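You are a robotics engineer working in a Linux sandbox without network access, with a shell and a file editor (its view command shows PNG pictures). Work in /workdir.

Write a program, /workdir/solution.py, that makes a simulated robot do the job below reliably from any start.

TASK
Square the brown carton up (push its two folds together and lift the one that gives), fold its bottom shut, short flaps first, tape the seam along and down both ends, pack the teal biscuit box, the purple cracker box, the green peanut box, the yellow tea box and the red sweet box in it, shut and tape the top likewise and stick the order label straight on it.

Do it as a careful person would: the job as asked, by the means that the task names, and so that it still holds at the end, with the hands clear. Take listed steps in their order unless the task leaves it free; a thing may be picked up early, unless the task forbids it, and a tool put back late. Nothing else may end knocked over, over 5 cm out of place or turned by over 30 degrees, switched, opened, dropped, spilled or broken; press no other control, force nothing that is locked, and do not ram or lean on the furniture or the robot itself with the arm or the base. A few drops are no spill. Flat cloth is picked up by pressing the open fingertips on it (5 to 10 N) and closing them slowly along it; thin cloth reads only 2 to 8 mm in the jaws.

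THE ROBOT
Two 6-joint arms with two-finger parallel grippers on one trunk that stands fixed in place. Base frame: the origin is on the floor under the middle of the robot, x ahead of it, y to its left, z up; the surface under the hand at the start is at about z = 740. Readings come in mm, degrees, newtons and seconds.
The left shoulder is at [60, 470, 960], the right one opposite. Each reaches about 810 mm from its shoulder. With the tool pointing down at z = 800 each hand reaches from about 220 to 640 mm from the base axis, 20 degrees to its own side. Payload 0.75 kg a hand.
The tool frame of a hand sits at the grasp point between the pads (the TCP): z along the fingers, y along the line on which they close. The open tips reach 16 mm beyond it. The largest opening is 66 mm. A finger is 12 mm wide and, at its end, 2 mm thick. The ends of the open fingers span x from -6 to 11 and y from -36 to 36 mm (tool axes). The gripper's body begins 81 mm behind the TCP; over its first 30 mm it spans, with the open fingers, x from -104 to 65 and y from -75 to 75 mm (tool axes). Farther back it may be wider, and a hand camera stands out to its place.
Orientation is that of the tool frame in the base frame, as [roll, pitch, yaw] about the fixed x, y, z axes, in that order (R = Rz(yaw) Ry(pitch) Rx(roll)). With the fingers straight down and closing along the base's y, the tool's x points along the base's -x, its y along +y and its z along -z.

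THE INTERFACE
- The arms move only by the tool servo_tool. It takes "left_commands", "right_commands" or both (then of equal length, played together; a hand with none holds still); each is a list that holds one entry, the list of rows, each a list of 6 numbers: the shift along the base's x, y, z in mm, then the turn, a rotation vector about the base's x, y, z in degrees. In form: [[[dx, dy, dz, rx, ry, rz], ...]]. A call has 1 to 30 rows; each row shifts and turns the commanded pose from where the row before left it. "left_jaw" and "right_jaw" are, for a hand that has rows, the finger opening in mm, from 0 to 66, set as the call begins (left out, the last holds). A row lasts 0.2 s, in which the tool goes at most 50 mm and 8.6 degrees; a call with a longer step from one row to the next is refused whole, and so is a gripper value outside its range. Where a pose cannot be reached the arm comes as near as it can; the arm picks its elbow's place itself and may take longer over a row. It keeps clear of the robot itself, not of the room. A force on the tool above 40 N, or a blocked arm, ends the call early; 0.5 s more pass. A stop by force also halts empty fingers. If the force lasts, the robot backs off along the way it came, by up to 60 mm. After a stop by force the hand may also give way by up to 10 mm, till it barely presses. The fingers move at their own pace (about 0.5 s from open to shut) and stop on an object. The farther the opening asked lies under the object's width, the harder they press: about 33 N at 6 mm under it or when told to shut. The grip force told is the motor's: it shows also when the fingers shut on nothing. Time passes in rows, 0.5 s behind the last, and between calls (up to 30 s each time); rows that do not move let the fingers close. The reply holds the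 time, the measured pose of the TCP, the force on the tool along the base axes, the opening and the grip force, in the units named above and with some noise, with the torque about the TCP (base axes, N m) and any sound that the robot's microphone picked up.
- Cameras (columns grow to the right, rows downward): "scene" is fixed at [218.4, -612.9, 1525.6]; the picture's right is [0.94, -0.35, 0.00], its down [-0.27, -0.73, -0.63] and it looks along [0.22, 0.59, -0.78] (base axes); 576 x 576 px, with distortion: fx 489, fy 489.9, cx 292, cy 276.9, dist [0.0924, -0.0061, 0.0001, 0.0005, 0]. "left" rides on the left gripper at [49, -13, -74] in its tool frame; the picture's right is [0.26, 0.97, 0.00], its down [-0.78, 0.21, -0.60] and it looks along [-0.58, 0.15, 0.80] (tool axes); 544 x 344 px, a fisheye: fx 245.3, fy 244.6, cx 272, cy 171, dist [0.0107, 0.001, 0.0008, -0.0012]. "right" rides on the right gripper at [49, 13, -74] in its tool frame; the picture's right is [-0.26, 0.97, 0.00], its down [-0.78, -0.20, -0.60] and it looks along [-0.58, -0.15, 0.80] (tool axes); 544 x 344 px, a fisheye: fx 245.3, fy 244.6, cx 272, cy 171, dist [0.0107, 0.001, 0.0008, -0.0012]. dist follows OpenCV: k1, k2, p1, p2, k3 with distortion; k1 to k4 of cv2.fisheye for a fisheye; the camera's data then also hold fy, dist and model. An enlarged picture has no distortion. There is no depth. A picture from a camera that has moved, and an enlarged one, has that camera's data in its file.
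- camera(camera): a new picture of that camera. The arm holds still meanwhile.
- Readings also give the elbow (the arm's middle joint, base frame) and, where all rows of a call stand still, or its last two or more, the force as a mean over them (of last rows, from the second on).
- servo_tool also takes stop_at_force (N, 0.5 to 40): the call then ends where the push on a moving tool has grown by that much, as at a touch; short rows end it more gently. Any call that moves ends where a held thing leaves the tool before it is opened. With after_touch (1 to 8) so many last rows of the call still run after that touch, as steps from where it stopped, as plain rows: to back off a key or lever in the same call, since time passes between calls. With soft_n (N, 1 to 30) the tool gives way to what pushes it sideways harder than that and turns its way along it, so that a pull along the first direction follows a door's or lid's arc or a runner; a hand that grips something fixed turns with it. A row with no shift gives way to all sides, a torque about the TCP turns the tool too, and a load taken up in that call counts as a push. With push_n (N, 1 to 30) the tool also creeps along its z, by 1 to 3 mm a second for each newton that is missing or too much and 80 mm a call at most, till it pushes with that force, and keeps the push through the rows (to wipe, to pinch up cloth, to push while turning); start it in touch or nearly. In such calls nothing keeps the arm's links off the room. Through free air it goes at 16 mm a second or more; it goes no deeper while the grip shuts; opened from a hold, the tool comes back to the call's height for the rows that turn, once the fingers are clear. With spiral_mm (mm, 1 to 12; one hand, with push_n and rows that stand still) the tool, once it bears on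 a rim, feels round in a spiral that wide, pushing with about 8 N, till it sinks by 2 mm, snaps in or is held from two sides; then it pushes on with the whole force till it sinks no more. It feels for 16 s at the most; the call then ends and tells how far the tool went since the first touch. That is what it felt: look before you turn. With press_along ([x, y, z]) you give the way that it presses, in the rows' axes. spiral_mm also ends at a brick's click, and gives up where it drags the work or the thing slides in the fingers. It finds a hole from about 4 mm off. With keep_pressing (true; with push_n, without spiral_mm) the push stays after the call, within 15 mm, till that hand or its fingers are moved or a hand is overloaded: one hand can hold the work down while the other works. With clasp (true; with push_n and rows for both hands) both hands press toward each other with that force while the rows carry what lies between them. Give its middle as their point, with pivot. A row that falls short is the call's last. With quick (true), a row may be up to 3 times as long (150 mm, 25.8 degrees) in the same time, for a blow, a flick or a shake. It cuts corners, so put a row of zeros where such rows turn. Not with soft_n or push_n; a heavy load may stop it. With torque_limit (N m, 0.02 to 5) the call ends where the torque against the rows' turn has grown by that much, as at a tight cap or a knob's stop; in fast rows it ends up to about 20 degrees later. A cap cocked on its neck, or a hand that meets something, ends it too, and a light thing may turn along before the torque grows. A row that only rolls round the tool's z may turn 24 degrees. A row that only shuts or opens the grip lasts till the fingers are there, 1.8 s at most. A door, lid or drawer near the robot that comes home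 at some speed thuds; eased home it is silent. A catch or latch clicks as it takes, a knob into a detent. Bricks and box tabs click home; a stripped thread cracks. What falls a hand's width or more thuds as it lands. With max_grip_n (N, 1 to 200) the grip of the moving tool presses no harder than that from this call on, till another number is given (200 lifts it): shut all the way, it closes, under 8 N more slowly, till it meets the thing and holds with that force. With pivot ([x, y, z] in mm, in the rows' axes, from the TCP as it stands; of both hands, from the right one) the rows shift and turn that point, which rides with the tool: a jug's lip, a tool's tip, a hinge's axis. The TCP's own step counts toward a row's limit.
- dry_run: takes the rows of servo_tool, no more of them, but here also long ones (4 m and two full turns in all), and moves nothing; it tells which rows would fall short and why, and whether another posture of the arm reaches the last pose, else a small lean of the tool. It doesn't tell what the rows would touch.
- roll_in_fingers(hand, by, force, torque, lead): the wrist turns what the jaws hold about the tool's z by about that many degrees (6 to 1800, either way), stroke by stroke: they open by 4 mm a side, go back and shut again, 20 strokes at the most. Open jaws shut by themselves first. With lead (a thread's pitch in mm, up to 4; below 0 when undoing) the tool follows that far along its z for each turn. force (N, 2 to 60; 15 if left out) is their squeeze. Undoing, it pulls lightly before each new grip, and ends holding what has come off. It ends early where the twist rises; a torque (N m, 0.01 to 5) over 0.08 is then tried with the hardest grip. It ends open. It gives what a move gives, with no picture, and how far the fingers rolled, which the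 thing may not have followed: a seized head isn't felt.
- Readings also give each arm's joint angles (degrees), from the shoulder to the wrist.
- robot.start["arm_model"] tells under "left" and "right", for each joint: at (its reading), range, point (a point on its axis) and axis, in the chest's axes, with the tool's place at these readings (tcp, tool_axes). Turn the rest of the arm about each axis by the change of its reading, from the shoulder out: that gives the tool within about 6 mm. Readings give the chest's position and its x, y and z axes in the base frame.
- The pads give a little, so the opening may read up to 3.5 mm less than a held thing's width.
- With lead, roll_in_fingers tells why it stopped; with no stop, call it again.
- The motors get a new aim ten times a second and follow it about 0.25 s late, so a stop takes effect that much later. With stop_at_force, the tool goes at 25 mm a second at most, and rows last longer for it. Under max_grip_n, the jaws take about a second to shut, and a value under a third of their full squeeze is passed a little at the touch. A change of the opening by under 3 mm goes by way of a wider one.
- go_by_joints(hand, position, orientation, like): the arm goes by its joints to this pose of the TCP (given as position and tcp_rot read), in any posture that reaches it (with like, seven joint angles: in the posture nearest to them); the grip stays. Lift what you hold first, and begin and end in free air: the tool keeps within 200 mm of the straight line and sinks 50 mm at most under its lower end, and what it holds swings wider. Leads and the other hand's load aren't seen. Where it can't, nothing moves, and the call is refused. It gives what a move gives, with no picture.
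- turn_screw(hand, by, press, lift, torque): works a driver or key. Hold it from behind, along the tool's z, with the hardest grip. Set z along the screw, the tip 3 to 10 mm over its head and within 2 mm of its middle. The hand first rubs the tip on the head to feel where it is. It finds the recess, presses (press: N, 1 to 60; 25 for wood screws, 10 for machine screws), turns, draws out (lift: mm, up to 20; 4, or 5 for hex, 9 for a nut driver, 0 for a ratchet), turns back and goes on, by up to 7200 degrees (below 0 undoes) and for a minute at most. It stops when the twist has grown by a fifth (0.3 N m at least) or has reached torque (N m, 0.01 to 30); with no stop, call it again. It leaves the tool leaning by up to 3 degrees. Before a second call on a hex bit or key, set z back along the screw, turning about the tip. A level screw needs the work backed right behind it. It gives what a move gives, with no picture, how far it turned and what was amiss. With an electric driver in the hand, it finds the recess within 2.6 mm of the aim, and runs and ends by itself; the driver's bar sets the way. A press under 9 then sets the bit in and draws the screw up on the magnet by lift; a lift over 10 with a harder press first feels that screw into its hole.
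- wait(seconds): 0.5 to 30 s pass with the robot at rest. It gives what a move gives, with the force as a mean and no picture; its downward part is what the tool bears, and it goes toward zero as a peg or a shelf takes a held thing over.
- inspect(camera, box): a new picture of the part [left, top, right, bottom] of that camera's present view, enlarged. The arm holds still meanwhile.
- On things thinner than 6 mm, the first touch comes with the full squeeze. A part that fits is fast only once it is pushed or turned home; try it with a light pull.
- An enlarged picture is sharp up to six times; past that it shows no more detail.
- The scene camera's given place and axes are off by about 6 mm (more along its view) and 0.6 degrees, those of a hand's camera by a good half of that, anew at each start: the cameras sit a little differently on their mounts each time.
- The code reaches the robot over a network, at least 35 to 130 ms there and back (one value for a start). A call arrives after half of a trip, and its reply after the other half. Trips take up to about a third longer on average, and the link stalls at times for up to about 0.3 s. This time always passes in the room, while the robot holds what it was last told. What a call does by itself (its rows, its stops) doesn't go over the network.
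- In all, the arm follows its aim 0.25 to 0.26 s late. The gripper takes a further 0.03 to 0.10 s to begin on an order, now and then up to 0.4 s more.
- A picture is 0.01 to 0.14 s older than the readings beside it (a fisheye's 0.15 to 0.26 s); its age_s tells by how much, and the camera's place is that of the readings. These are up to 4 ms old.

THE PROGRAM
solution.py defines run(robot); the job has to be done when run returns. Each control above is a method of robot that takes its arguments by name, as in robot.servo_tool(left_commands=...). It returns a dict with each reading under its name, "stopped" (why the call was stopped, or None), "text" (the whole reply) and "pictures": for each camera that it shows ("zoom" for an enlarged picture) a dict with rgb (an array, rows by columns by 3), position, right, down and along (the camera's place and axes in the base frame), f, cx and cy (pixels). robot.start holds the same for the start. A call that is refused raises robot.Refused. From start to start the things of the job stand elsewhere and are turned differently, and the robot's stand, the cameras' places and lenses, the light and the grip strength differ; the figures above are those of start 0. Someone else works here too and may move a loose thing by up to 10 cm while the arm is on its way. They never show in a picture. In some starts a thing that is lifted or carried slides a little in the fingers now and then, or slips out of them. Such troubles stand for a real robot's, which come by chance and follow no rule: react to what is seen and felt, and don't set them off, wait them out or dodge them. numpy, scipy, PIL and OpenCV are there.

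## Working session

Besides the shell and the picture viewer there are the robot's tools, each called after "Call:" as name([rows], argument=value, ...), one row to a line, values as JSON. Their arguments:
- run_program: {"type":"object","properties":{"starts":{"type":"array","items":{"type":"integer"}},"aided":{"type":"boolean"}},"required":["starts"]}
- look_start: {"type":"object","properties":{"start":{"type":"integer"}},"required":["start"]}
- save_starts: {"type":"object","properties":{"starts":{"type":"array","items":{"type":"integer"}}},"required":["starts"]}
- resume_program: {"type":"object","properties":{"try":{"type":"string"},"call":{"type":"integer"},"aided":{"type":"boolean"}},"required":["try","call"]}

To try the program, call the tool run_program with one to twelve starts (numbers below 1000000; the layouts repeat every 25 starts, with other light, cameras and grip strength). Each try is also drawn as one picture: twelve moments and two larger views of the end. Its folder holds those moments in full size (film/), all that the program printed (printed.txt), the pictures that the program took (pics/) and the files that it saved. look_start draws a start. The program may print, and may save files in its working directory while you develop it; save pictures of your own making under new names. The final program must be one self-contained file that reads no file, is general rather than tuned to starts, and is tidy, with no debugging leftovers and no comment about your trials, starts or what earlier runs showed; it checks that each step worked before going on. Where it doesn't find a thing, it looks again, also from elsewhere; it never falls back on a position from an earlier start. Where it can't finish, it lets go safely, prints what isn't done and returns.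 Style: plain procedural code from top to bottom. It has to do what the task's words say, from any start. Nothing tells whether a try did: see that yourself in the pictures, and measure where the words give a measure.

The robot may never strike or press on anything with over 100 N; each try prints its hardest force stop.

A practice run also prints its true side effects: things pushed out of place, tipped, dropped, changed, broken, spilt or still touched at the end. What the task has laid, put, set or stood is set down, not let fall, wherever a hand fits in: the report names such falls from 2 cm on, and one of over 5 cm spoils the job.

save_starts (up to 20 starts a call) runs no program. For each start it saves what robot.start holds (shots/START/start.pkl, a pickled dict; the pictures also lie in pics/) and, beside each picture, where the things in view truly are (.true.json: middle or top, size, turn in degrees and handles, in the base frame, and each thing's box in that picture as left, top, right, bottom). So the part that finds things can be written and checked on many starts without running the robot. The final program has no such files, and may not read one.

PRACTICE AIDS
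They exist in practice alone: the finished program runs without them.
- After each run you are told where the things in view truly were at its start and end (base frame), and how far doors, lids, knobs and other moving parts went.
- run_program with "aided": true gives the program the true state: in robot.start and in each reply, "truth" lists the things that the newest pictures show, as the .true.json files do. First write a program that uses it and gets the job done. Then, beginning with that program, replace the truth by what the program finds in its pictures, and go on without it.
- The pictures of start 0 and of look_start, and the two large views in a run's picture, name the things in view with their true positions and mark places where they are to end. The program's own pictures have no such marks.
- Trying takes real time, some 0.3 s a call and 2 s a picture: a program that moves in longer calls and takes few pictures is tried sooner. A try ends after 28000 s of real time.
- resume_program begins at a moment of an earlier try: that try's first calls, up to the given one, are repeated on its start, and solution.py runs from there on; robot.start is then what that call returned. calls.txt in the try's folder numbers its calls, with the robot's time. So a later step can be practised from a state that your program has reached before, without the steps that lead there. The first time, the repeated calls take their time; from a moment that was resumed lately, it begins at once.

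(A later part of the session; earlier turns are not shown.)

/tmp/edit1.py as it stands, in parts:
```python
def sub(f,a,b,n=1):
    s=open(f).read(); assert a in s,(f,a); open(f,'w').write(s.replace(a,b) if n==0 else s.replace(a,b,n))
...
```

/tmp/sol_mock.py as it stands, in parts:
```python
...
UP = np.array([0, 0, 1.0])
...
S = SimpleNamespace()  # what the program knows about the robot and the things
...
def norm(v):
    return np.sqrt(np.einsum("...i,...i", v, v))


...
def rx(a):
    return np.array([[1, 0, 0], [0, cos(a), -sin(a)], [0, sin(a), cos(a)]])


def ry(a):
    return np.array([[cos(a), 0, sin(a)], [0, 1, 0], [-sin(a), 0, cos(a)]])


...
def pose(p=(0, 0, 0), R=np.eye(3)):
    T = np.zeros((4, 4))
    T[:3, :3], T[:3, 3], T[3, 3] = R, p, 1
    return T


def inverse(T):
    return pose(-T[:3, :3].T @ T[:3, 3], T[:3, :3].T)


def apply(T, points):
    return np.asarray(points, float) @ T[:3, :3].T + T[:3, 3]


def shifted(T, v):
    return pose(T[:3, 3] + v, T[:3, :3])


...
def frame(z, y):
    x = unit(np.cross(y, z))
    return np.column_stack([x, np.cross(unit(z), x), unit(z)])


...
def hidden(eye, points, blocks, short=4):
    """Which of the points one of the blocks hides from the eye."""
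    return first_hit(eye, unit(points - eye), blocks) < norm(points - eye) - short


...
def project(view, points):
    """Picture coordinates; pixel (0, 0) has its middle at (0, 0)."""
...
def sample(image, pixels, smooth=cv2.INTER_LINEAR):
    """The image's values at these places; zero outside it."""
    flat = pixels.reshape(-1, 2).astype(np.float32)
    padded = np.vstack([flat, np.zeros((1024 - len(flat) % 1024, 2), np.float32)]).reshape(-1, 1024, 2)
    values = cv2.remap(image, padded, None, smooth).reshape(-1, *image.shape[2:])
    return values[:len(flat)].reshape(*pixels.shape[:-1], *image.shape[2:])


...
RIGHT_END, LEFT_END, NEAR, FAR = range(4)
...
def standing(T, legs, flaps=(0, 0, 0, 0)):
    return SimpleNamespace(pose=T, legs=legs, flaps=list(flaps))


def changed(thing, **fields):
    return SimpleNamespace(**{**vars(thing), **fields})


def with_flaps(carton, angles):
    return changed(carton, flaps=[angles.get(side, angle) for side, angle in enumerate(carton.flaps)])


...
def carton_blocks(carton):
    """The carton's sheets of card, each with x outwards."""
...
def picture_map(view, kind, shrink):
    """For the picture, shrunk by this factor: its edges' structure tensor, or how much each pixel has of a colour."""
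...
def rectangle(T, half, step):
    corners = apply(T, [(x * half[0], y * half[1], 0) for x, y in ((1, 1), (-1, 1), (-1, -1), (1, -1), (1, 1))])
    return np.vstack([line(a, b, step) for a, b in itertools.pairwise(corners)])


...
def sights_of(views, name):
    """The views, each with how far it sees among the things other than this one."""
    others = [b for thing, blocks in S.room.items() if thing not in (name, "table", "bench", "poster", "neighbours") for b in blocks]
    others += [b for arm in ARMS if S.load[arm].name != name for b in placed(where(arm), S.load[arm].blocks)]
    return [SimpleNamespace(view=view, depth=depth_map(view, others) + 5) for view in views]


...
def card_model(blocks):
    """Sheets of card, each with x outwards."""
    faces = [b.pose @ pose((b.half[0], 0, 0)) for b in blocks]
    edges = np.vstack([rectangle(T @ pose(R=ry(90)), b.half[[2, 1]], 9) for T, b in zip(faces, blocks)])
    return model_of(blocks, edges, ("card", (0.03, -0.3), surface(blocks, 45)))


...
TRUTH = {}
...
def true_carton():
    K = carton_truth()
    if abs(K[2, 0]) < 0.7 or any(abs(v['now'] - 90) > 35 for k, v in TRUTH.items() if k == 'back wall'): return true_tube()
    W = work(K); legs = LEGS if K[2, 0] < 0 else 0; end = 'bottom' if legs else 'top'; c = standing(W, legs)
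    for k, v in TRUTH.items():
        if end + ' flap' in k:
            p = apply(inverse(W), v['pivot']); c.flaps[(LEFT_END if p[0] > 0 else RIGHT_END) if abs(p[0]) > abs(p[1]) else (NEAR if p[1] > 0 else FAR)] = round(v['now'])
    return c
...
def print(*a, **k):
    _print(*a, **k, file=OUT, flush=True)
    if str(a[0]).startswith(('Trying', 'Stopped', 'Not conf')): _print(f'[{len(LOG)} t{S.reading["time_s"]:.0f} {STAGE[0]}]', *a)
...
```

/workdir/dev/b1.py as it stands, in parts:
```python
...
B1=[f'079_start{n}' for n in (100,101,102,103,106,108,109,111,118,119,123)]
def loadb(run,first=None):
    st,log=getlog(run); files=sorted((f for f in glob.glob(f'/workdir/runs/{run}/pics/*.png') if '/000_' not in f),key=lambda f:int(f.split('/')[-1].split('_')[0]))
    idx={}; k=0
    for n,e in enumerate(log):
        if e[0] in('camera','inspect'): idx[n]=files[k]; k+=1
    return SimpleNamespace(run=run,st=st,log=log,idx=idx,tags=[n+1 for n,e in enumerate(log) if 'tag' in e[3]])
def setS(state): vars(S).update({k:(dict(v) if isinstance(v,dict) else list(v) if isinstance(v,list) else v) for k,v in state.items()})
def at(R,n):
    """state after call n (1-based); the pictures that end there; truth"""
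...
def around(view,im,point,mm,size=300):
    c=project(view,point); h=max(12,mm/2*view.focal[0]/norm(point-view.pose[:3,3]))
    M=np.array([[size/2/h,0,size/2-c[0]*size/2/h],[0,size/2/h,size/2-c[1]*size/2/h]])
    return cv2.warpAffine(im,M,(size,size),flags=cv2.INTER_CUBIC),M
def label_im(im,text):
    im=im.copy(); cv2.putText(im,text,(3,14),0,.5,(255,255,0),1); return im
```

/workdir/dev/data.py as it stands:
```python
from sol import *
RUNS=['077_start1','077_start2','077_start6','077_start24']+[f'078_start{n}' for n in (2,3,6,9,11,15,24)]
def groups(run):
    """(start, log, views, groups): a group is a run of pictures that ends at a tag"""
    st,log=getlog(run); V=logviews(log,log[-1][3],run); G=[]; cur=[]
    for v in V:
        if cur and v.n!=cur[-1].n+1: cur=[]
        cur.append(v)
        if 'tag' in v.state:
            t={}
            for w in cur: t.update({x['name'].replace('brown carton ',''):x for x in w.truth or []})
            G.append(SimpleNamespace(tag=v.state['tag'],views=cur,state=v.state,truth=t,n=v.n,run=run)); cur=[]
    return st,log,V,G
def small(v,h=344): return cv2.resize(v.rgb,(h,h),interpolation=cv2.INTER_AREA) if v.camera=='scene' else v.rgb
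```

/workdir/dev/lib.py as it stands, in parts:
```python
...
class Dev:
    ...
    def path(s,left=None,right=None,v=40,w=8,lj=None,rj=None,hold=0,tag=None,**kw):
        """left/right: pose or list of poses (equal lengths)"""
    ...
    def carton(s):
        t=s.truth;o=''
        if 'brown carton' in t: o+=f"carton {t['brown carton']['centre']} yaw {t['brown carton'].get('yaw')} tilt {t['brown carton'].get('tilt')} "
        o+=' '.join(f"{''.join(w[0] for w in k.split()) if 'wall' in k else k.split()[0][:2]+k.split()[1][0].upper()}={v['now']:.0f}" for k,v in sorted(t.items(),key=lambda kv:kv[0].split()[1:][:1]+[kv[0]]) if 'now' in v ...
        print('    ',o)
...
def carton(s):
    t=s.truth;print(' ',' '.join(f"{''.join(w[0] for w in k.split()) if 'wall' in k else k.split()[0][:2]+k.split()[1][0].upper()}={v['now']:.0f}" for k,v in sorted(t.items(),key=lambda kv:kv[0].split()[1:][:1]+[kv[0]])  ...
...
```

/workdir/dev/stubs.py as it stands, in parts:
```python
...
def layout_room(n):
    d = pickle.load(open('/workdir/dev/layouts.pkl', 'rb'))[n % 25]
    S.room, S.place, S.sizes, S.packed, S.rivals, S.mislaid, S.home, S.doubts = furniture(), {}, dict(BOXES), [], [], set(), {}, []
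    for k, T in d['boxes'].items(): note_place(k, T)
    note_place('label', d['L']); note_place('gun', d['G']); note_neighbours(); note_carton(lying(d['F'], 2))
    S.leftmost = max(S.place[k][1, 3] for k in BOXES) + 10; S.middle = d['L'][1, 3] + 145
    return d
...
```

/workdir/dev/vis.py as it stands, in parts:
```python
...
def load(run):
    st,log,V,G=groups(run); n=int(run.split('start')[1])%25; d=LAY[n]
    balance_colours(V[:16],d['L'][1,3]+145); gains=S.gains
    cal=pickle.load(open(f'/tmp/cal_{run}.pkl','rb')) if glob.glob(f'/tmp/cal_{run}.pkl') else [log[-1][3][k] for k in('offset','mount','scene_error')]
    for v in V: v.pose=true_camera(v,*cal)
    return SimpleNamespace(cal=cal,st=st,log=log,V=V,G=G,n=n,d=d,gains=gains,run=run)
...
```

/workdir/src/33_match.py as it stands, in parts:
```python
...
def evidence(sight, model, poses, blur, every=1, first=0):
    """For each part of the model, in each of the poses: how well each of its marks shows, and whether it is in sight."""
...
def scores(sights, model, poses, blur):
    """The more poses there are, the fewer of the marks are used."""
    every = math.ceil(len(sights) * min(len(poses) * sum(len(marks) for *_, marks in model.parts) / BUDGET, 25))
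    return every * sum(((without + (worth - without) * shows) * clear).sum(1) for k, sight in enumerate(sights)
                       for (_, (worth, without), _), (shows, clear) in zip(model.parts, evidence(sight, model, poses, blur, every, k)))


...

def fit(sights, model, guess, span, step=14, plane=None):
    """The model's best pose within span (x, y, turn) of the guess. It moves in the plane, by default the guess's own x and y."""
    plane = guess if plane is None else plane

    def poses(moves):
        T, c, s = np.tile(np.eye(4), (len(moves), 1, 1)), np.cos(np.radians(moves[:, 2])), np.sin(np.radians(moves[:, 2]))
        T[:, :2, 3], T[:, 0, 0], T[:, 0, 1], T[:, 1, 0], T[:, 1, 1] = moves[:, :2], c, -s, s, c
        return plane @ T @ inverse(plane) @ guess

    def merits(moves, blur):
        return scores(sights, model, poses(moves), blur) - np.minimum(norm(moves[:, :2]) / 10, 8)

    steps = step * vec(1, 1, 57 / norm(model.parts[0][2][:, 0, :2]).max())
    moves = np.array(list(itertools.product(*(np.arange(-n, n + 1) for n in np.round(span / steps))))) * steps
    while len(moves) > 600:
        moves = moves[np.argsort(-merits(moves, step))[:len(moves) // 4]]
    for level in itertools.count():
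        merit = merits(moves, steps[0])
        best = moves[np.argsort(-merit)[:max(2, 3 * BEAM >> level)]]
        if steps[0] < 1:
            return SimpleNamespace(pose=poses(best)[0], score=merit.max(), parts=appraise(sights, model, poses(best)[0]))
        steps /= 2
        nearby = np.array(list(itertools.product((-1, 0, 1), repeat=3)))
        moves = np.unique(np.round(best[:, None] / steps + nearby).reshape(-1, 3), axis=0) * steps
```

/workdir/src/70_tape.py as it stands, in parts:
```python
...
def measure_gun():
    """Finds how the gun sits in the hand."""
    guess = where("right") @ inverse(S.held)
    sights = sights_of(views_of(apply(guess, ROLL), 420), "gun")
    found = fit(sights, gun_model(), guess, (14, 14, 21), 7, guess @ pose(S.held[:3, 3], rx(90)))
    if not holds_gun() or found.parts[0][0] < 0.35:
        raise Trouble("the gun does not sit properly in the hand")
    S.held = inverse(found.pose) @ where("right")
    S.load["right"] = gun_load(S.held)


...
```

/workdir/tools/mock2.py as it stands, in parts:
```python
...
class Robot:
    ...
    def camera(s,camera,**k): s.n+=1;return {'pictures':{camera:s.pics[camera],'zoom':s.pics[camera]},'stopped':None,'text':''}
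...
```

```bash
cd /workdir; for n in 123; do echo "#### $n"; grep -E '^(==|  <|Trying|Stopped|   ->|    )|STOP' runs/079_start$n/marks.txt | grep -v '     tape\|   area' | cut -c1-170 | awk '/== drag_tube/{p=1} p' | head -112 | grep -v -E 'held gun|== (fold_|hold_|fetch|put_gun)|carton .* ok.*legs'; done; grep -A12 '== drag_tube' runs/079_start123/marks.txt | head -14 | cut -c1-220
```

```text
#### 123
== drag_tube [] call 30 t 68 cpu 35
  <37> carton slr ok [48, 57] 0.32/0.9 0.98/0.6 [427. -99.] h1 angle 2 moved -1,1,0 err -7,1,0.5 TRUE h0 angle 2 1.0s
  [40] STOP stopped in row 3 (right hand): the force on the tool passed its limit at 45 N (the readings are from after the stop); the commanded pose is now the measured o
Trying again: the arms were stopped: stopped in row 3 (right hand): the force on the tool passed its limit at 45 N (the readings are from after the stop); the commanded p
== recover [] call 40 t 89 cpu 37
  <49> carton sr ok [90, 90] 0.36/1.0 0.99/0.6 [ 427. -102.] h1 angle 2 moved 0,-3,1 err -6,0,0.0 TRUE h1 angle 2 0.8s
== drag_tube [] call 49 t 104 cpu 40
  <56> carton slr ok [28, 40] 0.30/0.9 0.99/0.6 [ 427. -102.] h1 angle 2 moved -0,-0,0 err -6,0,0.4 TRUE h1 angle 2 0.9s
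  <70> carton sr ok [95, 95] 0.37/1.0 1.00/0.6 [ 427. -119.] h2 angle 2 moved 0,-3,1 err -7,1,0.1 TRUE h2 angle 2 0.7s
== square_up [] call 70 t 138 cpu 43
  <75> carton sr ok [48, 49] 0.39/0.4 0.97/0.3 [ 427. -118.] h2 angle 2 moved -0,1,-0 err -7,2,0.0 TRUE h2 angle 2 0.7s
  <108> carton sr ok [4, 6, -5, 3, -26, -18, -37, -25, -28, -20, 4, 6, -37, 13, 40, -11, 10, 39] 0.33/0.7 0.90/0.5 [ 420. -113.] h-2 angle 92 moved -7,-1,-4 err -7,1,-0.1
== best_place [] call 108 t 203 cpu 50
   -> [ 415. -130.] 136
== stand_up [] call 108 t 203 cpu 56
  <112> carton sr ok [35, 35] 0.32/0.8 0.86/0.6 [ 420. -113.] h-2 angle 92 moved 0,0,-0 err -7,1,-0.4 TRUE h-2 angle 92 0.7s
  <197> gun sr ok [220] 0.68/1.6 0.99/1.9 [ 470. -463.] h2 moved -0,1,0 err -3,3,0.2 0.4s
== tape_seam [] call 209 t 381 cpu 68
== peer [] call 269 t 487 cpu 72
== best_place [] call 276 t 499 cpu 73
   -> [ 415. -150.] 130
== turn_over [] call 276 t 499 cpu 165
== pack_box [] call 298 t 576 cpu 168
== pick_box ['right', 'teal'] call 298 t 576 cpu 168
  <302> teal sr ok [75, 54] 0.80/0.5 0.74/0.3 0.03/0.3 [352.  79.] h3 moved -3,5,1 err -6,3,0.2 0.4s
    2: ease 3 q [ 66  63  29 -25  70  67]..[ 67  69  31 -24  77  69] purple 8
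    0: no path; reachable nn
    1: no path; reachable nn
    3: no path; reachable nn
    4: no path; reachable nn
    5: no path; reachable nn
Trying again: the right hand cannot get at the teal box.
== recover [] call 302 t 582 cpu 168
== pack_box [] call 305 t 590 cpu 168
== pick_box ['left', 'teal'] call 305 t 590 cpu 168
  <309> teal sl ok [145, 109] 0.81/0.8 0.84/0.6 0.01/0.6 [352.  77.] h3 moved 0,-2,0 err -6,1,0.2 0.4s
== put_box ['left', 'teal'] call 314 t 602 cpu 169
== pick_box ['right', 'teal'] call 320 t 611 cpu 169
  <325> teal sr ok [43, 42] 0.83/0.2 0.96/0.2 0.00/0.2 [344.  53.] h-94 moved -1,-2,-1 err -5,0,0.7 0.5s
== peer [] call 349 t 647 cpu 171
== pack_box [] call 353 t 654 cpu 171
== pick_box ['left', 'yellow'] call 353 t 654 cpu 172
  <357> yellow sl ok [88, 77] 0.69/0.6 0.90/0.4 0.17/0.4 [477. 104.] h-73 moved -1,1,1 err -4,0,0.8 0.5s
== put_box ['left', 'yellow'] call 362 t 666 cpu 172
== pick_box ['right', 'yellow'] call 370 t 678 cpu 172
  <375> yellow sr ok [50, 56] 0.59/0.4 0.97/0.3 0.06/0.3 [343.  48.] h68 SIDE moved -2,-7,7 err -9,-3,7.1 0.5s
Trying again: the yellow box is not where it was.
== recover [] call 375 t 687 cpu 173
== pack_box [] call 378 t 694 cpu 173
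== pick_box ['right', 'yellow'] call 378 t 694 cpu 173
  <382> yellow sr ok [50, 45] 0.79/0.3 1.00/0.2 0.04/0.2 [346.  53.] h62 moved 3,5,-6 err -6,2,0.9 0.5s
Trying again: the yellow box is not where it was.
== recover [] call 382 t 699 cpu 174
== pack_box [] call 385 t 706 cpu 174
== pick_box ['right', 'yellow'] call 385 t 706 cpu 174
  <389> yellow sr ok [49, 47] 0.77/0.3 0.99/0.2 0.05/0.2 [346.  53.] h61 moved 0,-0,-1 err -6,2,-0.2 0.5s
== pack_box [] call 414 t 742 cpu 176
== pick_box ['left', 'purple'] call 414 t 742 cpu 176
  <419> purple sl ok [129, 87] 0.72/0.8 0.80/0.7 0.06/0.7 [358. 156.] h-2 moved -2,-1,-1 err -6,1,-0.5 0.6s
== put_box ['left', 'purple'] call 424 t 757 cpu 177
== pick_box ['right', 'purple'] call 432 t 768 cpu 177
  <439> purple slr ok [162, 143] 0.64/1.0 0.84/0.8 0.02/0.8 [348.  84.] h-113 moved 3,-6,4 err -3,-3,3.2 0.6s
== peer [] call 466 t 808 cpu 178
== pack_box [] call 470 t 814 cpu 179
== pull_nearer ['green'] call 470 t 814 cpu 179
== pick_box ['left', 'red'] call 470 t 814 cpu 180
  <474> red sl ok [93, 51] 0.67/0.9 0.92/0.7 0.04/0.7 [569.  83.] h-28 moved -1,2,-4 err -5,2,-1.5 0.5s
== put_box ['left', 'red'] call 481 t 829 cpu 181
== pull_nearer ['green'] call 486 t 838 cpu 181
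== pick_box ['right', 'red'] call 486 t 838 cpu 181
  <491> red sr ok [36, 37] 0.41/0.4 0.98/0.4 0.00/0.4 [341.  54.] h-120 moved -4,-1,-1 err -7,1,-0.7 0.6s
== peer [] call 512 t 872 cpu 183
== pack_box [] call 516 t 878 cpu 184
== pull_nearer ['green'] call 516 t 878 cpu 184
== best_place [] call 516 t 878 cpu 184
   -> [ 415. -110.] 115
== slide_carton [] call 516 t 878 cpu 268
== drag_tube [] call 30 t 68 cpu 35
  <37> carton slr ok [48, 57] 0.32/0.9 0.98/0.6 [427. -99.] h1 angle 2 moved -1,1,0 err -7,1,0.5 TRUE h0 angle 2 1.0s
  [40] STOP stopped in row 3 (right hand): the force on the tool passed its limit at 45 N (the readings are from after the stop); the commanded pose is now the measured one
Trying again: the arms were stopped: stopped in row 3 (right hand): the force on the tool passed its limit at 45 N (the readings are from after the stop); the commanded pose is now the measured one.
== recover [] call 40 t 89 cpu 37
  <49> carton sr ok [90, 90] 0.36/1.0 0.99/0.6 [ 427. -102.] h1 angle 2 moved 0,-3,1 err -6,0,0.0 TRUE h1 angle 2 0.8s
== drag_tube [] call 49 t 104 cpu 40
  <56> carton slr ok [28, 40] 0.30/0.9 0.99/0.6 [ 427. -102.] h1 angle 2 moved -0,-0,0 err -6,0,0.4 TRUE h1 angle 2 0.9s
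[59] pressed |L [-1 90 10] e[-1  2  1] r0 F[-2  4 15] w0 |R [  -2 -202   13] e[-2 -2  4] r0 F[-10  -5  32] w0
[60] dragged |L [ 7 83  8] e[ 7 10 -1] r1 F[-8 16 11] w0 |R [   1 -208   15] e[1 7 6] r1 F[ 2  4 13] w0
[61] dragged |L [ 7 77  8] e[16 12 -1] r1 F[-6 14 10] w0 |R [   0 -213   16] e[ 4 10  7] r2 F[7 8 8] w0
[62] dragged |L [-4 71  8] e[12  9 -1] r1 F[ 11 -11   1] w0 |R [  -2 -219   15] e[4 8 6] r2 F[9 5 8] w0
[63] dragged |L [-5 71  9] e[8 5 0] r1 F[ 11 -13   0] w0 |R [  -2 -219   15] e[5 4 6] r1 F[5 2 8] w0
  <70> carton sr ok [95, 95] 0.37/1.0 1.00/0.6 [ 427. -119.] h2 angle 2 moved 0,-3,1 err -7,1,0.1 TRUE h2 angle 2 0.7s
```

```bash
cd /workdir; for n in 101; do echo "#### $n"; grep -E '^(==|  <|Trying|Stopped|   ->)|STOP|clasped|moved \|' runs/079_start$n/marks.txt | cut -c1-190 | awk '/<224>/{p=1} p' | head -42 | grep -v -E 'held gun|== (fold_|hold_|fetch|put_gun)'; done;  for n in 102; do echo "#### $n"; grep -E '^(==|  <|Trying|Stopped|   ->)|STOP' runs/079_start$n/marks.txt | cut -c1-170 | awk '/== stand_up/{p=1} p' | head -42 | grep -v -E 'held gun'; done
```

```text
#### 101
  <269> carton sr ok [167, 150, 86, 80] 0.47/1.1 0.93/0.7 [ 405. -233.] h139 legs 74 [90, 90, 90, 90] moved -4,2,-1 err -8,-2,-0.1 TRUE h138 legs 74 [91, 95, 90, 90] 0.8s
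== peer [] call 272 t 523 cpu 75
== peer [] call 276 t 535 cpu 76
  <283> carton sr NO [77, -6, -65, -67] 0.34/1.1 0.96/0.7 [ 405. -233.] h139 legs 74 [90, 90, 90, 90] moved 0,0,0 err -8,-2,-0.1 TRUE h138 legs 74 [91, 95, 90, 90] 0.8s
== peer [] call 283 t 544 cpu 77
  <284> carton s NO [55, 9, -32, -30] 0.38/0.7 1.00/0.4 [ 405. -233.] h139 legs 74 [90, 90, 90, 90] moved 0,0,0 err -8,-2,-0.1 TRUE h138 legs 74 [91, 95, 90, 90] 1.1s
== peer [] call 284 t 544 cpu 78
  <285> carton s NO [55, 9, -32, -29] 0.38/0.7 1.00/0.4 [ 405. -233.] h139 legs 74 [90, 90, 90, 90] moved 0,0,0 err -8,-2,-0.1 TRUE h138 legs 74 [91, 95, 90, 90] 1.1s
== peer [] call 285 t 544 cpu 79
  <290> carton ls NO [68, -4, -39, -31] 0.39/0.7 1.00/0.4 [ 405. -233.] h139 legs 74 [90, 90, 90, 90] moved 0,0,0 err -8,-2,-0.1 TRUE h138 legs 74 [91, 95, 90, 90] 1.3s
== peer [] call 290 t 560 cpu 81
  <295> carton rs NO [63, 4, -29, -20] 0.39/0.7 1.00/0.4 [ 405. -233.] h139 legs 74 [90, 90, 90, 90] moved 0,0,0 err -8,-2,-0.1 TRUE h138 legs 74 [91, 95, 90, 90] 1.1s
Trying again: the carton was not found.
== recover [] call 295 t 571 cpu 82
  <298> carton sr ok [83, 13, -57, -53] 0.35/1.1 0.96/0.7 [ 387. -231.] h139 legs 74 [90, 90, 90, 90] moved -18,2,-6 err -27,0,-6.1 TRUE h138 legs 74 [91, 95, 90, 90] 0.7s
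== best_place [] call 298 t 574 cpu 83
   -> [ 395. -230.] 130
== turn_over [] call 298 t 574 cpu 94
Trying again: the left arm finds no clear way.
== recover [] call 298 t 574 cpu 95
  <301> carton sr ok [24, -97, -51, 120, 124, 28, -90, 24, -97] 0.42/1.2 0.94/0.9 [ 408. -234.] h138 legs 0 [0, 0, 0, 0] moved 21,-2,6 err -5,-2,0.2 TRUE h138 legs 74 [91, 95, 90, 90] 1.6s
== pack_box [] call 301 t 588 cpu 97
== pick_box ['right', 'teal'] call 301 t 588 cpu 97
  <305> teal sr ok [44, 34] 0.83/0.2 0.91/0.2 0.03/0.2 [366. -19.] h21 moved 1,5,-4 err -3,-3,-0.5 0.4s
  <318> carton sr ok [70, 71] 0.42/0.7 0.97/0.5 [ 409. -235.] h138 legs 0 [0, 0, 0, 0] moved 1,-2,0 err -5,-4,0.4 TRUE h138 legs 74 [91, 95, 90, 90] 0.5s
  [320] STOP stopped in row 9 (right hand): the force on the tool passed its limit at 42 N (the readings are from after the stop); the commanded pose is now the measured one
Trying again: the right arm was stopped: stopped in row 9 (right hand): the force on the tool passed its limit at 42 N (the readings are from after the stop); the commanded pose is now the m
== recover [] call 320 t 611 cpu 98
== put_box ['right', 'teal'] call 321 t 613 cpu 98
== pack_box [] call 330 t 627 cpu 98
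== pick_box ['right', 'teal'] call 330 t 627 cpu 98
  <334> teal sr ok [43, 42] 0.63/0.3 0.89/0.2 0.07/0.2 [365. -30.] h33 moved -1,-11,12 err -4,-13,10.4 0.4s
  <344> carton sr ok [69, 70] 0.42/0.7 0.97/0.5 [ 403. -248.] h139 legs 0 [0, 0, 0, 0] moved -6,-12,0 err -7,-5,0.5 TRUE h138 legs 74 [91, 95, 90, 90] 0.4s
  [347] STOP stopped in row 9 (right hand): the force on the tool passed its limit at 41 N (the readings are from after the stop); the commanded pose is now the measured one
Trying again: the right arm was stopped: stopped in row 9 (right hand): the force on the tool passed its limit at 41 N (the readings are from after the stop); the commanded pose is now the m
== recover [] call 347 t 648 cpu 99
== put_box ['right', 'teal'] call 348 t 651 cpu 99
== pack_box [] call 355 t 663 cpu 99
#### 102
== stand_up [] call 68 t 138 cpu 40
  <72> carton sr ok [89, 89] 0.39/0.8 0.96/0.6 [ 422. -101.] h-7 angle 90 moved -1,0,0 err 5,-3,0.2 TRUE h-7 angle 90 0.7s
  <84> carton sr ok [106, 108, -60, -49, -38, -30] 0.52/0.6 0.97/0.5 [429. -72.] h141 legs 74 [0, 0, 0, 0] moved 14,18,-1 err 6,-4,-0.9 TRUE h142 legs 74 [0, 0, 0, 0] 1.8
  <87> carton sr ok [106, 106] 0.51/0.6 0.97/0.5 [429. -72.] h141 legs 74 [0, 0, 0, 0] moved 0,-0,-0 err 7,-4,-1.2 TRUE h142 legs 74 [0, 0, 0, 0] 0.7s
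== fold_short_flap [0] call 87 t 180 cpu 44
  <89> carton s ok [59, 61] 0.58/0.3 0.97/0.2 [428. -73.] h142 legs 74 [0, 0, 0, 0] moved -1,-0,1 err 5,-4,-0.4 TRUE h142 legs 74 [0, 0, 0, 1] 0.5s
  [97] STOP stopped in row 6 (right hand): the held thing left the tool; the commanded pose is now the measured one
  [98] STOP stopped in row 2 (right hand): the held thing left the tool; the commanded pose is now the measured one
Trying again: the right arm was stopped: stopped in row 2 (right hand): the held thing left the tool; the commanded pose is now the measured one.
== recover [] call 98 t 199 cpu 44
  <104> carton sr ok [93, 94, 94, 90, 97] 0.46/0.7 0.96/0.5 [439. -76.] h143 legs 74 [0, 0, 0, 0] moved 10,-4,2 err 6,-2,0.4 TRUE h143 legs 74 [87, 0, 0, 0] 1.6s
== fold_short_flap [0] call 104 t 208 cpu 46
  <106> carton s ok [47, 50] 0.51/0.3 0.97/0.2 [437. -77.] h144 legs 74 [0, 0, 0, 0] moved -1,-1,1 err 3,-2,1.3 TRUE h143 legs 74 [87, 0, 0, 1] 0.5s
  [113] STOP stopped in row 6 (right hand): the held thing left the tool; the commanded pose is now the measured one
  <118> carton s ok [62, 62, 57, 63] 0.55/0.3 0.98/0.2 [439. -79.] h145 legs 74 [90, 0, 0, 0] moved 2,-2,0 err 6,-2,-0.7 TRUE h145 legs 74 [86, 0, 0, 1] 0.7s
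== fold_short_flap [1] call 118 t 242 cpu 48
  <120> carton s ok [61, 63] 0.48/0.4 1.00/0.3 [440. -80.] h144 legs 74 [90, 0, 0, 0] moved 1,-0,-1 err 7,-3,-1.5 TRUE h145 legs 74 [86, 0, 0, 1] 0.5s
  <134> carton sr ok [78, 78, 73, 64] 0.43/0.6 0.96/0.5 [438. -81.] h144 legs 74 [90, 90, 0, 0] moved -2,-1,0 err 6,-2,-1.5 TRUE h146 legs 74 [86, 93, 0, 1] 1.0s
== fold_long_flap [2] call 134 t 275 cpu 49
  <138> carton s ok [59, 61] 0.51/0.3 0.98/0.2 [436. -83.] h143 legs 74 [90, 90, 0, 0] moved -2,-3,-1 err 5,-5,-2.8 TRUE h145 legs 74 [86, 93, 0, 1] 0.5s
  <144> carton s ok [43, 43, 35, 43] 0.49/0.3 0.87/0.2 [433. -85.] h146 legs 74 [90, 90, 52, 0] moved -4,-2,3 err 3,-3,0.2 TRUE h145 legs 74 [86, 93, 52, 1] 0.8s
== fold_long_flap [3] call 144 t 296 cpu 51
  <148> carton s ok [41, 42] 0.47/0.3 0.97/0.2 [438. -83.] h143 legs 74 [90, 90, 52, 0] moved 5,2,-3 err 8,-1,-2.3 TRUE h145 legs 74 [86, 93, 52, 1] 0.5s
== hold_flaps [] call 151 t 309 cpu 51
  <157> carton slr ok [90, 95, 33, 48, 48, 64] 0.52/0.5 0.97/0.2 [ 424. -101.] h146 legs 74 [90, 90, 73, 80] moved -14,-17,3 err 4,-4,0.2 TRUE h145 legs 74 [89, 93, 71, 7
  <166> carton sl ok [75, 77, 26, 77] 0.47/0.5 0.91/0.3 [430. -92.] h146 legs 74 [90, 90, 90, 90] moved 5,8,0 err 5,-3,0.2 TRUE h145 legs 74 [93, 93, 90, 90] 1.1s
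== fetch_gun [] call 166 t 326 cpu 54
  <172> gun slr ok [217] 0.77/1.4 1.00/1.6 [ 478. -320.] h2 moved 0,0,0 err 5,-4,-0.1 0.5s
== tape_seam [] call 184 t 351 cpu 55
  <188> carton sl ok [115, 110, 28, 107] 0.47/0.8 0.96/0.4 [430. -93.] h144 legs 74 [90, 90, 90, 90] moved 1,-1,-1 err 6,-4,-0.7 TRUE h145 legs 74 [93, 93, 90, 90] 1.0s
== put_gun_back [] call 226 t 427 cpu 58
  <238> carton sr ok [80, 53, 43, 28] 0.41/0.7 0.96/0.4 [433. -92.] h143 legs 74 [90, 90, 90, 90] moved 2,2,-1 err 9,-2,-2.6 TRUE h146 legs 74 [91, 0, 90, 0] 0.9s
== peer [] call 241 t 454 cpu 59
== peer [] call 245 t 465 cpu 59
  <252> carton sr ok [34, 26, -34, -37] 0.31/0.7 1.00/0.4 [450. -94.] h145 legs 74 [90, 90, 90, 90] moved 18,-2,2 err 27,-4,-1.0 TRUE h146 legs 74 [91, 0, 90, 0] 0.9s
== best_place [] call 252 t 475 cpu 60
Trying again: there is no good place for the carton.
== recover [] call 252 t 475 cpu 93
```

```bash
cd /workdir; cat > /tmp/mkset.py <<'EOF'
import sys; sys.path.insert(0,'/workdir/dev')
from b1 import *
D=[]
for run in B1:
    R=loadb(run); known={}; cnt=0
    for n in R.tags:
        if R.log[n-1][3]['tag']!='carton' or n<29: continue
        V=at(R,n)
        if not V or len(V)>3: continue
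        try: c=true_carton()
        except Exception: continue
        M=S.carton.pose[:3,:3]; bad=np.abs(M.T@M-np.eye(3)).max()>2e-3
        if c.legs is not None:
            end='bottom' if c.legs else 'top'; have=[False]*4
            for k,v in TRUTH.items():
                if end+' flap' in k:
                    p=apply(inverse(c.pose),v['pivot']); have[(LEFT_END if p[0]>0 else RIGHT_END) if abs(p[0])>abs(p[1]) else (NEAR if p[1]>0 else FAR)]=True
            if not all(have):
                old=known.get(c.legs,[0]*4); c.flaps=[a if h else o for a,h,o in zip(c.flaps,have,old)]
                if c.flaps[NEAR]>85 and not have[FAR]: c.flaps[FAR]=90
            known[c.legs]=c.flaps
        key=(c.legs,tuple(np.round(np.array(c.flaps)/10)) if c.legs is not None else round(c.angle/10),tuple(np.round(c.pose[:2,3]/15)),''.join(v.camera[0] for v in V),tuple(np.round(S.q['right']/20)))
        if any(d['key']==key and d['run']==run for d in D): continue
        D.append(dict(run=run,n=n,key=key,true=c,bad=bad,views=V,state={k:v for k,v in R.log[n-1][3].items() if k!='scene'},before={k:v for k,v in R.log[n-2][3].items() if k in('carton','rivals','room','place')})); cnt+=1
    mine=[d for d in D if d['run']==run]
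    if not mine: continue
    off=np.median([(d['state']['carton'].pose-d['true'].pose)[:3,3] for d in mine if not d['bad']],0)
    for d in mine: d['true'].pose=shifted(d['true'].pose,off)
    print(run,cnt,off)
pickle.dump(D,open('/workdir/dev/cset.pkl','wb'))
EOF
timeout 550 python3 /tmp/mkset.py; ls -la dev/cset.pkl
cat > /tmp/v1.py <<'EOF'
import sys; sys.path.insert(0,'/workdir/dev')
from b1 import *
D=pickle.load(open('/workdir/dev/cset.pkl','rb'))
ims=[]
for run in B1:
    for want in (lambda c:c.legs==74 and c.flaps[0]>70 and c.flaps[1]<20, lambda c:c.legs==74 and 40<c.flaps[2]<60):
        d=next((d for d in D if d['run']==run and want(d['true'])),None)
        if d: v=d['views'][0]; ims.append(label_im(around(v,v.rgb,d['true'].pose[:3,3]+UP*150,430,250)[0],f"{run[-3:]} {d['n']}"))
put(ims,5)
EOF
timeout 300 python3 /tmp/v1.py
```

```text
079_start100 19 [-2.7 -3.1  0. ]
079_start101 36 [-5.8 -1.4  0. ]
079_start102 18 [ 5.7 -2.5  0. ]
079_start103 1 [ 1.  -2.2  0. ]
079_start106 41 [-1.6  0.6  0. ]
079_start108 33 [ 2.2 -1.3  0. ]
079_start109 22 [ 4.5 -0.3  0. ]
079_start111 24 [6.3 3.7 0. ]
079_start118 19 [-6.8 -0.1  0. ]
079_start119 27 [-1.5 -0.9  0. ]
079_start123 23 [-5.2  1.5  0. ]
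-rw-r--r-- 1 agent agent 512127805 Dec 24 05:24 dev/cset.pkl
```

View /workdir/view/m.png

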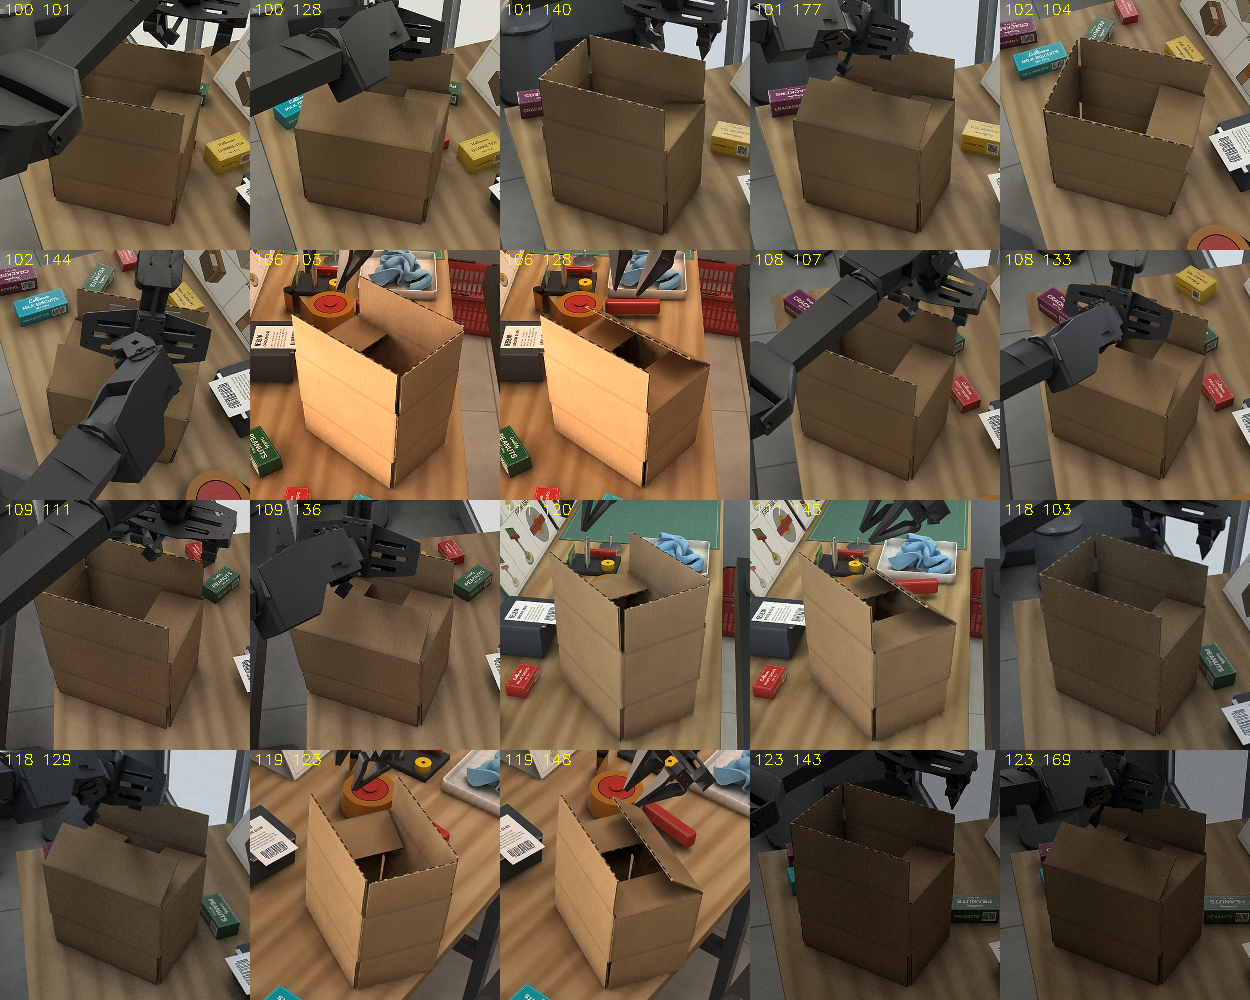

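```bash
cd /workdir; cp -r src old/src_0530; cat > /tmp/e.py <<'EOF'
exec(open('/tmp/edit1.py').read())
f='src/33_match.py'
sub(f,'''def fit(sights, model, guess, span, step=14, plane=None):
    """The model's best pose within span (x, y, turn) of the guess. It moves in the plane, by default the guess's own x and y."""
    plane = guess if plane is None else plane

''','''def fit(sights, model, guess, span, step=14, plane=np.eye(4)):
    """The model's best pose within span (x, y, turn) of the guess. It moves in this plane of its own frame."""
''')
sub(f,'return plane @ T @ inverse(plane) @ guess','return guess @ plane @ T @ inverse(plane)')
sub(f,'''    return every * sum(((without + (worth - without) * shows) * clear).sum(1) for k, sight in enumerate(sights)
                       for (_, (worth, without), _), (shows, clear) in zip(model.parts, evidence(sight, model, poses, blur, every, k)))''',
'''    return every * np.concatenate([
        sum(((without + (worth - without) * shows) * clear).sum(1) for k, sight in enumerate(sights)
            for (_, (worth, without), _), (shows, clear) in zip(model.parts, evidence(sight, model, some, blur, every, k)))
        for some in np.array_split(poses, math.ceil(len(poses) / 4000))])''')
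sub('src/70_tape.py','7, guess @ pose(S.held[:3, 3], rx(90)))','7, pose(S.held[:3, 3], rx(90)))')
EOF
cat /tmp/edit1.py; python3 /tmp/e.py; grep -n 'inverse(' src/*.py | grep -v 'apply(inverse' | cut -c1-170
```

```text
def sub(f,a,b,n=1):
    s=open(f).read(); assert a in s,(f,a); open(f,'w').write(s.replace(a,b) if n==0 else s.replace(a,b,n))
def cut(f,a,b,new):
    """replaces from a up to (not including) b; b None = end"""
    s=open(f).read(); i=s.index(a); j=len(s) if b is None else s.index(b,i+1); open(f,'w').write(s[:i]+new+s[j:])
src/00_base.py:98:def inverse(T):
src/10_robot.py:27:    return forward(arm, q + S.offset[arm]) @ inverse(forward(arm, q)) @ read_pose(arm)
src/20_calib.py:20:    local = inverse(forward(arm, view.q)) @ view.given
src/33_match.py:84:        view.maps["depth"] = directions, free * first_hit(np.zeros(3), directions, placed(inverse(view.pose), view.arms))
src/33_match.py:86:    return np.float32(np.minimum(depth, first_hit(np.zeros(3), directions, placed(inverse(view.pose), blocks))))
src/33_match.py:138:        return guess @ plane @ T @ inverse(plane)
src/35_find.py:121:        return S.place[name] @ inverse(expected)
src/40_square.py:86:        end = place @ inverse(tube.pose) @ press
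src/40_square.py:245:        room = free_round("carton", [block(T @ inverse(inline), TUBE) for T in swing[2:]])
src/40_square.py:248:            options.append(option([grasp @ pose((0, 0, -60)), grasp, *swing, upright, upright @ pose((0, 0, -62))], cost, to_tool=inverse(inline)))
src/70_tape.py:11:    to_tool = inverse(held)
src/70_tape.py:72:    guess = where("right") @ inverse(S.held)
src/70_tape.py:77:    S.held = inverse(found.pose) @ where("right")
src/80_pack.py:46:    to_tool = inverse(best.grasp)
src/80_pack.py:61:    note_place(name, T @ inverse(S.held))
src/85_label.py:51:    hanging = block(inverse(at) @ shifted(S.place["label"], vec(0, 0, -30)), (100, 76, 64))
src/90_run.py:10:            below = where(arm) @ inverse(S.held)
```

```bash
cd /workdir; cat > /tmp/feat.py <<'EOF'
import sys; sys.path.insert(0,'/workdir/dev')
from b1 import *
D=pickle.load(open('/workdir/dev/cset.pkl','rb'))
def marks_of(c):
    """edges with kinds: 0 body, 1 free edge of a flap, 2 side of a flap, 3 hinge"""
    blocks=carton_blocks(changed(c,pose=np.eye(4))); M=[];K=[]
    for i,b in enumerate(blocks):
        T=b.pose@pose((b.half[0],0,0))@pose(R=ry(90)); m=rectangle(T,b.half[[2,1]],9); loc=apply(inverse(b.pose),m[:,0])
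        k=np.zeros(len(m),int)
        if i>0 and i%2==0: k[:]=2; k[loc[:,2]>b.half[2]-0.5]=1; k[loc[:,2]<-b.half[2]+0.5]=3
        M.append(m);K.append(k)
    return blocks,np.vstack(M),np.concatenate(K)
def raw(sights,c):
    blocks,M,K=marks_of(c); out=[]
    for s in sights:
        v=s.view; eye=apply(inverse(c.pose),v.pose[:3,3]); px=project(v,apply(c.pose,M.reshape(-1,3))).reshape(-1,2,2); at=px[:,0]+0.5
        clear=(sample(s.depth,at/4-0.5,cv2.INTER_NEAREST)>norm(M[:,0]-eye))&~hidden(eye,M[:,0],blocks,2)
        d=px[:,1]-px[:,0]; L=norm(d); d=d/L[:,None]; nrm=d[:,::-1]*(1,-1); mm=v.focal[0]/norm(eye); res=[]
        for off in (-3,-1.5,0,1.5,3):
            t=sample(picture_map(v,'edges',1),at-0.5+nrm*off*mm); xx,xy,yy=t.T; c_,s_=d.T
            along=np.abs(xx*c_*c_+2*xy*c_*s_+yy*s_*s_); res.append((np.sqrt(np.abs(xx+yy-along)),np.sqrt(along)))
        out.append(dict(cam=v.camera,kind=K[clear],px=at[clear],dir=d[clear],L=L[clear]/mm,mm=mm,g=np.array(res)[:,:,clear],P=M[clear,0]))
    return out
F=[]
for d in D:
    c=d['true']
    if c.legs is None: continue
    setS(d['state']); sights=sights_of(d['views'],'carton')
    f=fit(sights,card_model(carton_blocks(changed(c,pose=np.eye(4)))),c.pose,(10,10,2),5); c=changed(c,pose=f.pose); fl=c.flaps; alts=[]
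    def near(a,opts): return min(opts,key=lambda o:abs(o-a))
    if max(fl[2:])<20:
        base=changed(c,flaps=[near(fl[0],(0,90)),near(fl[1],(0,90)),0,0])
        for side in (0,1):
            if side==0 and fl[1]>20 or side==1 and fl[0]<20: continue
            for a in (0,45,90):
                if a!=base.flaps[side]: alts.append((f'short{side} {base.flaps[side]}>{a}',with_flaps(base,{side:a})))
        if min(fl[:2])>70: alts.append(('near 0>52',with_flaps(base,{2:52})))
        if max(fl)<20 and c.legs==0: alts.append(('open>shut',standing(c.pose,74,[90]*4)))
    elif fl[3]<20:
        base=changed(c,flaps=[90,90,52,0]); alts.append(('near 52>0',with_flaps(base,{2:0})))
    elif fl[3]<85:
        base=changed(c,flaps=[90,90,73,80]); alts+=[('half>52',with_flaps(base,{2:52,3:52}))]
    else:
        base=changed(c,flaps=[90]*4); alts+=[('shut>52',with_flaps(base,{2:52,3:52}))]
        if c.legs: alts.append(('shut>open',standing(c.pose,0)))
    F.append(dict(run=d['run'],n=d['n'],base=raw(sights,base),alts=[(k,raw(sights,a)) for k,a in alts],score=f.score,parts=f.parts))
    for v in d['views']: v.maps={}
pickle.dump(F,open('/tmp/feat.pkl','wb')); print(len(F))
EOF
timeout 570 python3 /tmp/feat.py
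cat > /tmp/ev.py <<'EOF'
import pickle,numpy as np,collections
from scipy.spatial import cKDTree
F=pickle.load(open('/tmp/feat.pkl','rb'))
def old(r):
    a=np.maximum(r['g'][2,0]-2*r['g'][2,1],0); return a/(a+.025)
def test(name,f,verbose=False):
    M=collections.defaultdict(list)
    for s in F:
        b=sum(f(r) for r in s['base'])
        for k,a in s['alts']: M[k].append((b-sum(f(r) for r in a),s['run'][-3:],s['n']))
    print('==',name)
    for k in sorted(M):
        v=np.array([m[0] for m in M[k]]); print(f'{k:16s} n{len(v):3d} wrong {np.sum(v<0):2d}  min {v.min():5.1f} p10 {np.percentile(v,10):5.1f} med {np.median(v):5.1f}', [(m[1],m[2]) for m in sorted(M[k])[:3] if m[0]<0] if verbose else '')
def share(r,rad=5):
    if not len(r['px']): return np.zeros(0)
    d2=((r['px'][:,None]-r['px'][None])**2).sum(-1)/(rad*r['mm'])**2
    return 1/(np.exp(-d2/2)).sum(1)
if __name__=='__main__':
    test('old',lambda r:(old(r)-.25).sum())
    test('dedupe',lambda r:((old(r)-.25)*share(r)).sum()*1.4)
    for kind in range(4):
        g=np.concatenate([r['g'][2][:,r['kind']==kind] for s in F for r in s['base'] if r['cam']=='scene'],1); print(kind,np.percentile(g,(10,50,90),axis=1).round(3).T, np.mean(np.concatenate([old(r)[r['kind']==kind] for s in F for r in s['base'] if r['cam']=='scene'])))
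EOF
python3 /tmp/ev.py
```

```text
216
== old
half>52          n 20 wrong  6  min -48.3 p10 -23.9 med  22.0 
near 0>52        n 28 wrong  0  min   4.2 p10   9.0 med  15.4 
near 52>0        n 22 wrong  0  min   0.2 p10   3.7 med  12.1 
open>shut        n 30 wrong  2  min  -5.0 p10   3.2 med  37.9 
short0 0>45      n 52 wrong  0  min   1.1 p10   4.4 med  10.4 
short0 0>90      n 52 wrong  5  min  -9.1 p10   1.2 med  11.1 
short0 90>0      n 26 wrong  2  min  -2.3 p10   1.0 med   7.4 
short0 90>45     n 26 wrong  4  min  -2.3 p10  -0.8 med   5.9 
short1 0>45      n 26 wrong  0  min   1.5 p10   3.3 med  12.8 
short1 0>90      n 26 wrong  0  min   2.2 p10   6.0 med  12.9 
short1 90>0      n 28 wrong  1  min  -1.6 p10   0.4 med   6.1 
short1 90>45     n 28 wrong  1  min  -0.1 p10   0.0 med   3.5 
shut>52          n 68 wrong  5  min -16.2 p10   3.8 med  23.6 
shut>open        n 56 wrong  0  min   6.7 p10  28.0 med  46.0 
== dedupe
half>52          n 20 wrong  6  min -33.6 p10 -14.0 med  22.7 
near 0>52        n 28 wrong  0  min   5.4 p10   8.0 med  13.0 
near 52>0        n 22 wrong  0  min   2.5 p10   4.2 med  12.6 
open>shut        n 30 wrong  0  min   3.2 p10   5.9 med  23.0 
short0 0>45      n 52 wrong  1  min  -1.3 p10   4.3 med   9.1 
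short0 0>90      n 52 wrong  5  min  -8.1 p10   2.6 med   8.8 
short0 90>0      n 26 wrong  1  min  -1.3 p10   1.9 med   7.4 
short0 90>45     n 26 wrong  1  min  -0.2 p10   1.1 med   6.6 
short1 0>45      n 26 wrong  0  min   2.1 p10   3.4 med   8.7 
short1 0>90      n 26 wrong  0  min   2.3 p10   5.7 med   9.1 
short1 90>0      n 28 wrong  0  min   0.0 p10   1.5 med   5.9 
short1 90>45     n 28 wrong  1  min  -0.2 p10   0.0 med   3.1 
shut>52          n 68 wrong  6  min -14.9 p10   5.6 med  18.6 
shut>open        n 56 wrong  0  min   3.8 p10  10.6 med  19.2 
0 [[0.015 0.063 0.203]
 [0.004 0.01  0.032]] 0.4860365622952886
1 [[0.007 0.086 0.279]
 [0.004 0.016 0.088]] 0.4119778555616114
2 [[0.009 0.062 0.211]
 [0.004 0.011 0.051]] 0.4450969819898616
3 [[0.013 0.032 0.123]
 [0.003 0.008 0.023]] 0.3818614075690831
```

```bash
cd /workdir; cat > /tmp/ev2.py <<'EOF'
import sys; sys.path.insert(0,'/tmp')
from ev import *
def mix(r,kf=0.0,base=.25,bf=.45,wf=2,h=.05,wide=True):
    g=r['g']; s=old(r)-base; free=r['kind']==1
    if wide:
        a=np.maximum(g[1:4,0]-kf*g[1:4,1],0).max(0)
    else: a=np.maximum(g[2,0]-kf*g[2,1],0)
    s[free]=wf*(a/(a+h)-bf)[free]
    return (s*share(r)).sum()*1.4
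test('dedupe',lambda r:((old(r)-.25)*share(r)).sum()*1.4,True)
test('mix',lambda r:mix(r,1,.25,.35,2),True)
EOF
python3 /tmp/ev2.py | cut -c1-170
```

```text
== dedupe
half>52          n 20 wrong  6  min -33.6 p10 -14.0 med  22.7 [('111', 224), ('111', 229), ('111', 177)]
near 0>52        n 28 wrong  0  min   5.4 p10   8.0 med  13.0 []
near 52>0        n 22 wrong  0  min   2.5 p10   4.2 med  12.6 []
open>shut        n 30 wrong  0  min   3.2 p10   5.9 med  23.0 []
short0 0>45      n 52 wrong  1  min  -1.3 p10   4.3 med   9.1 [('108', 460)]
short0 0>90      n 52 wrong  5  min  -8.1 p10   2.6 med   8.8 [('106', 564), ('106', 497), ('106', 507)]
short0 90>0      n 26 wrong  1  min  -1.3 p10   1.9 med   7.4 [('101', 142)]
short0 90>45     n 26 wrong  1  min  -0.2 p10   1.1 med   6.6 [('102', 118)]
short1 0>45      n 26 wrong  0  min   2.1 p10   3.4 med   8.7 []
short1 0>90      n 26 wrong  0  min   2.3 p10   5.7 med   9.1 []
short1 90>0      n 28 wrong  0  min   0.0 p10   1.5 med   5.9 []
short1 90>45     n 28 wrong  1  min  -0.2 p10   0.0 med   3.1 [('100', 122)]
shut>52          n 68 wrong  6  min -14.9 p10   5.6 med  18.6 [('109', 236), ('109', 232), ('109', 221)]
shut>open        n 56 wrong  0  min   3.8 p10  10.6 med  19.2 []
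== mix
half>52          n 20 wrong  6  min -52.5 p10 -28.6 med  39.6 [('111', 224), ('111', 229), ('111', 181)]
near 0>52        n 28 wrong  0  min   8.0 p10  13.3 med  26.3 []
near 52>0        n 22 wrong  0  min   8.1 p10  10.7 med  23.8 []
open>shut        n 30 wrong  0  min  33.8 p10  35.8 med  55.6 []
short0 0>45      n 52 wrong  0  min   0.2 p10  11.2 med  18.8 []
short0 0>90      n 52 wrong  4  min -11.3 p10   4.6 med  17.6 [('106', 497), ('106', 507), ('106', 564)]
short0 90>0      n 26 wrong  0  min   0.9 p10   3.9 med  14.2 []
short0 90>45     n 26 wrong  4  min  -8.3 p10  -0.6 med  10.5 [('119', 125), ('119', 123), ('106', 105)]
short1 0>45      n 26 wrong  0  min   5.2 p10   8.1 med  16.6 []
short1 0>90      n 26 wrong  0  min   6.0 p10  10.2 med  16.2 []
short1 90>0      n 28 wrong  0  min   0.0 p10   2.9 med  13.0 []
short1 90>45     n 28 wrong  2  min  -1.8 p10   0.0 med   9.6 [('106', 630), ('100', 122)]
shut>52          n 68 wrong  7  min -16.8 p10  -0.1 med  25.0 [('109', 236), ('109', 221), ('109', 232)]
shut>open        n 56 wrong 34  min -34.4 p10 -14.9 med  -2.3 [('108', 225), ('100', 217), ('118', 222)]
```

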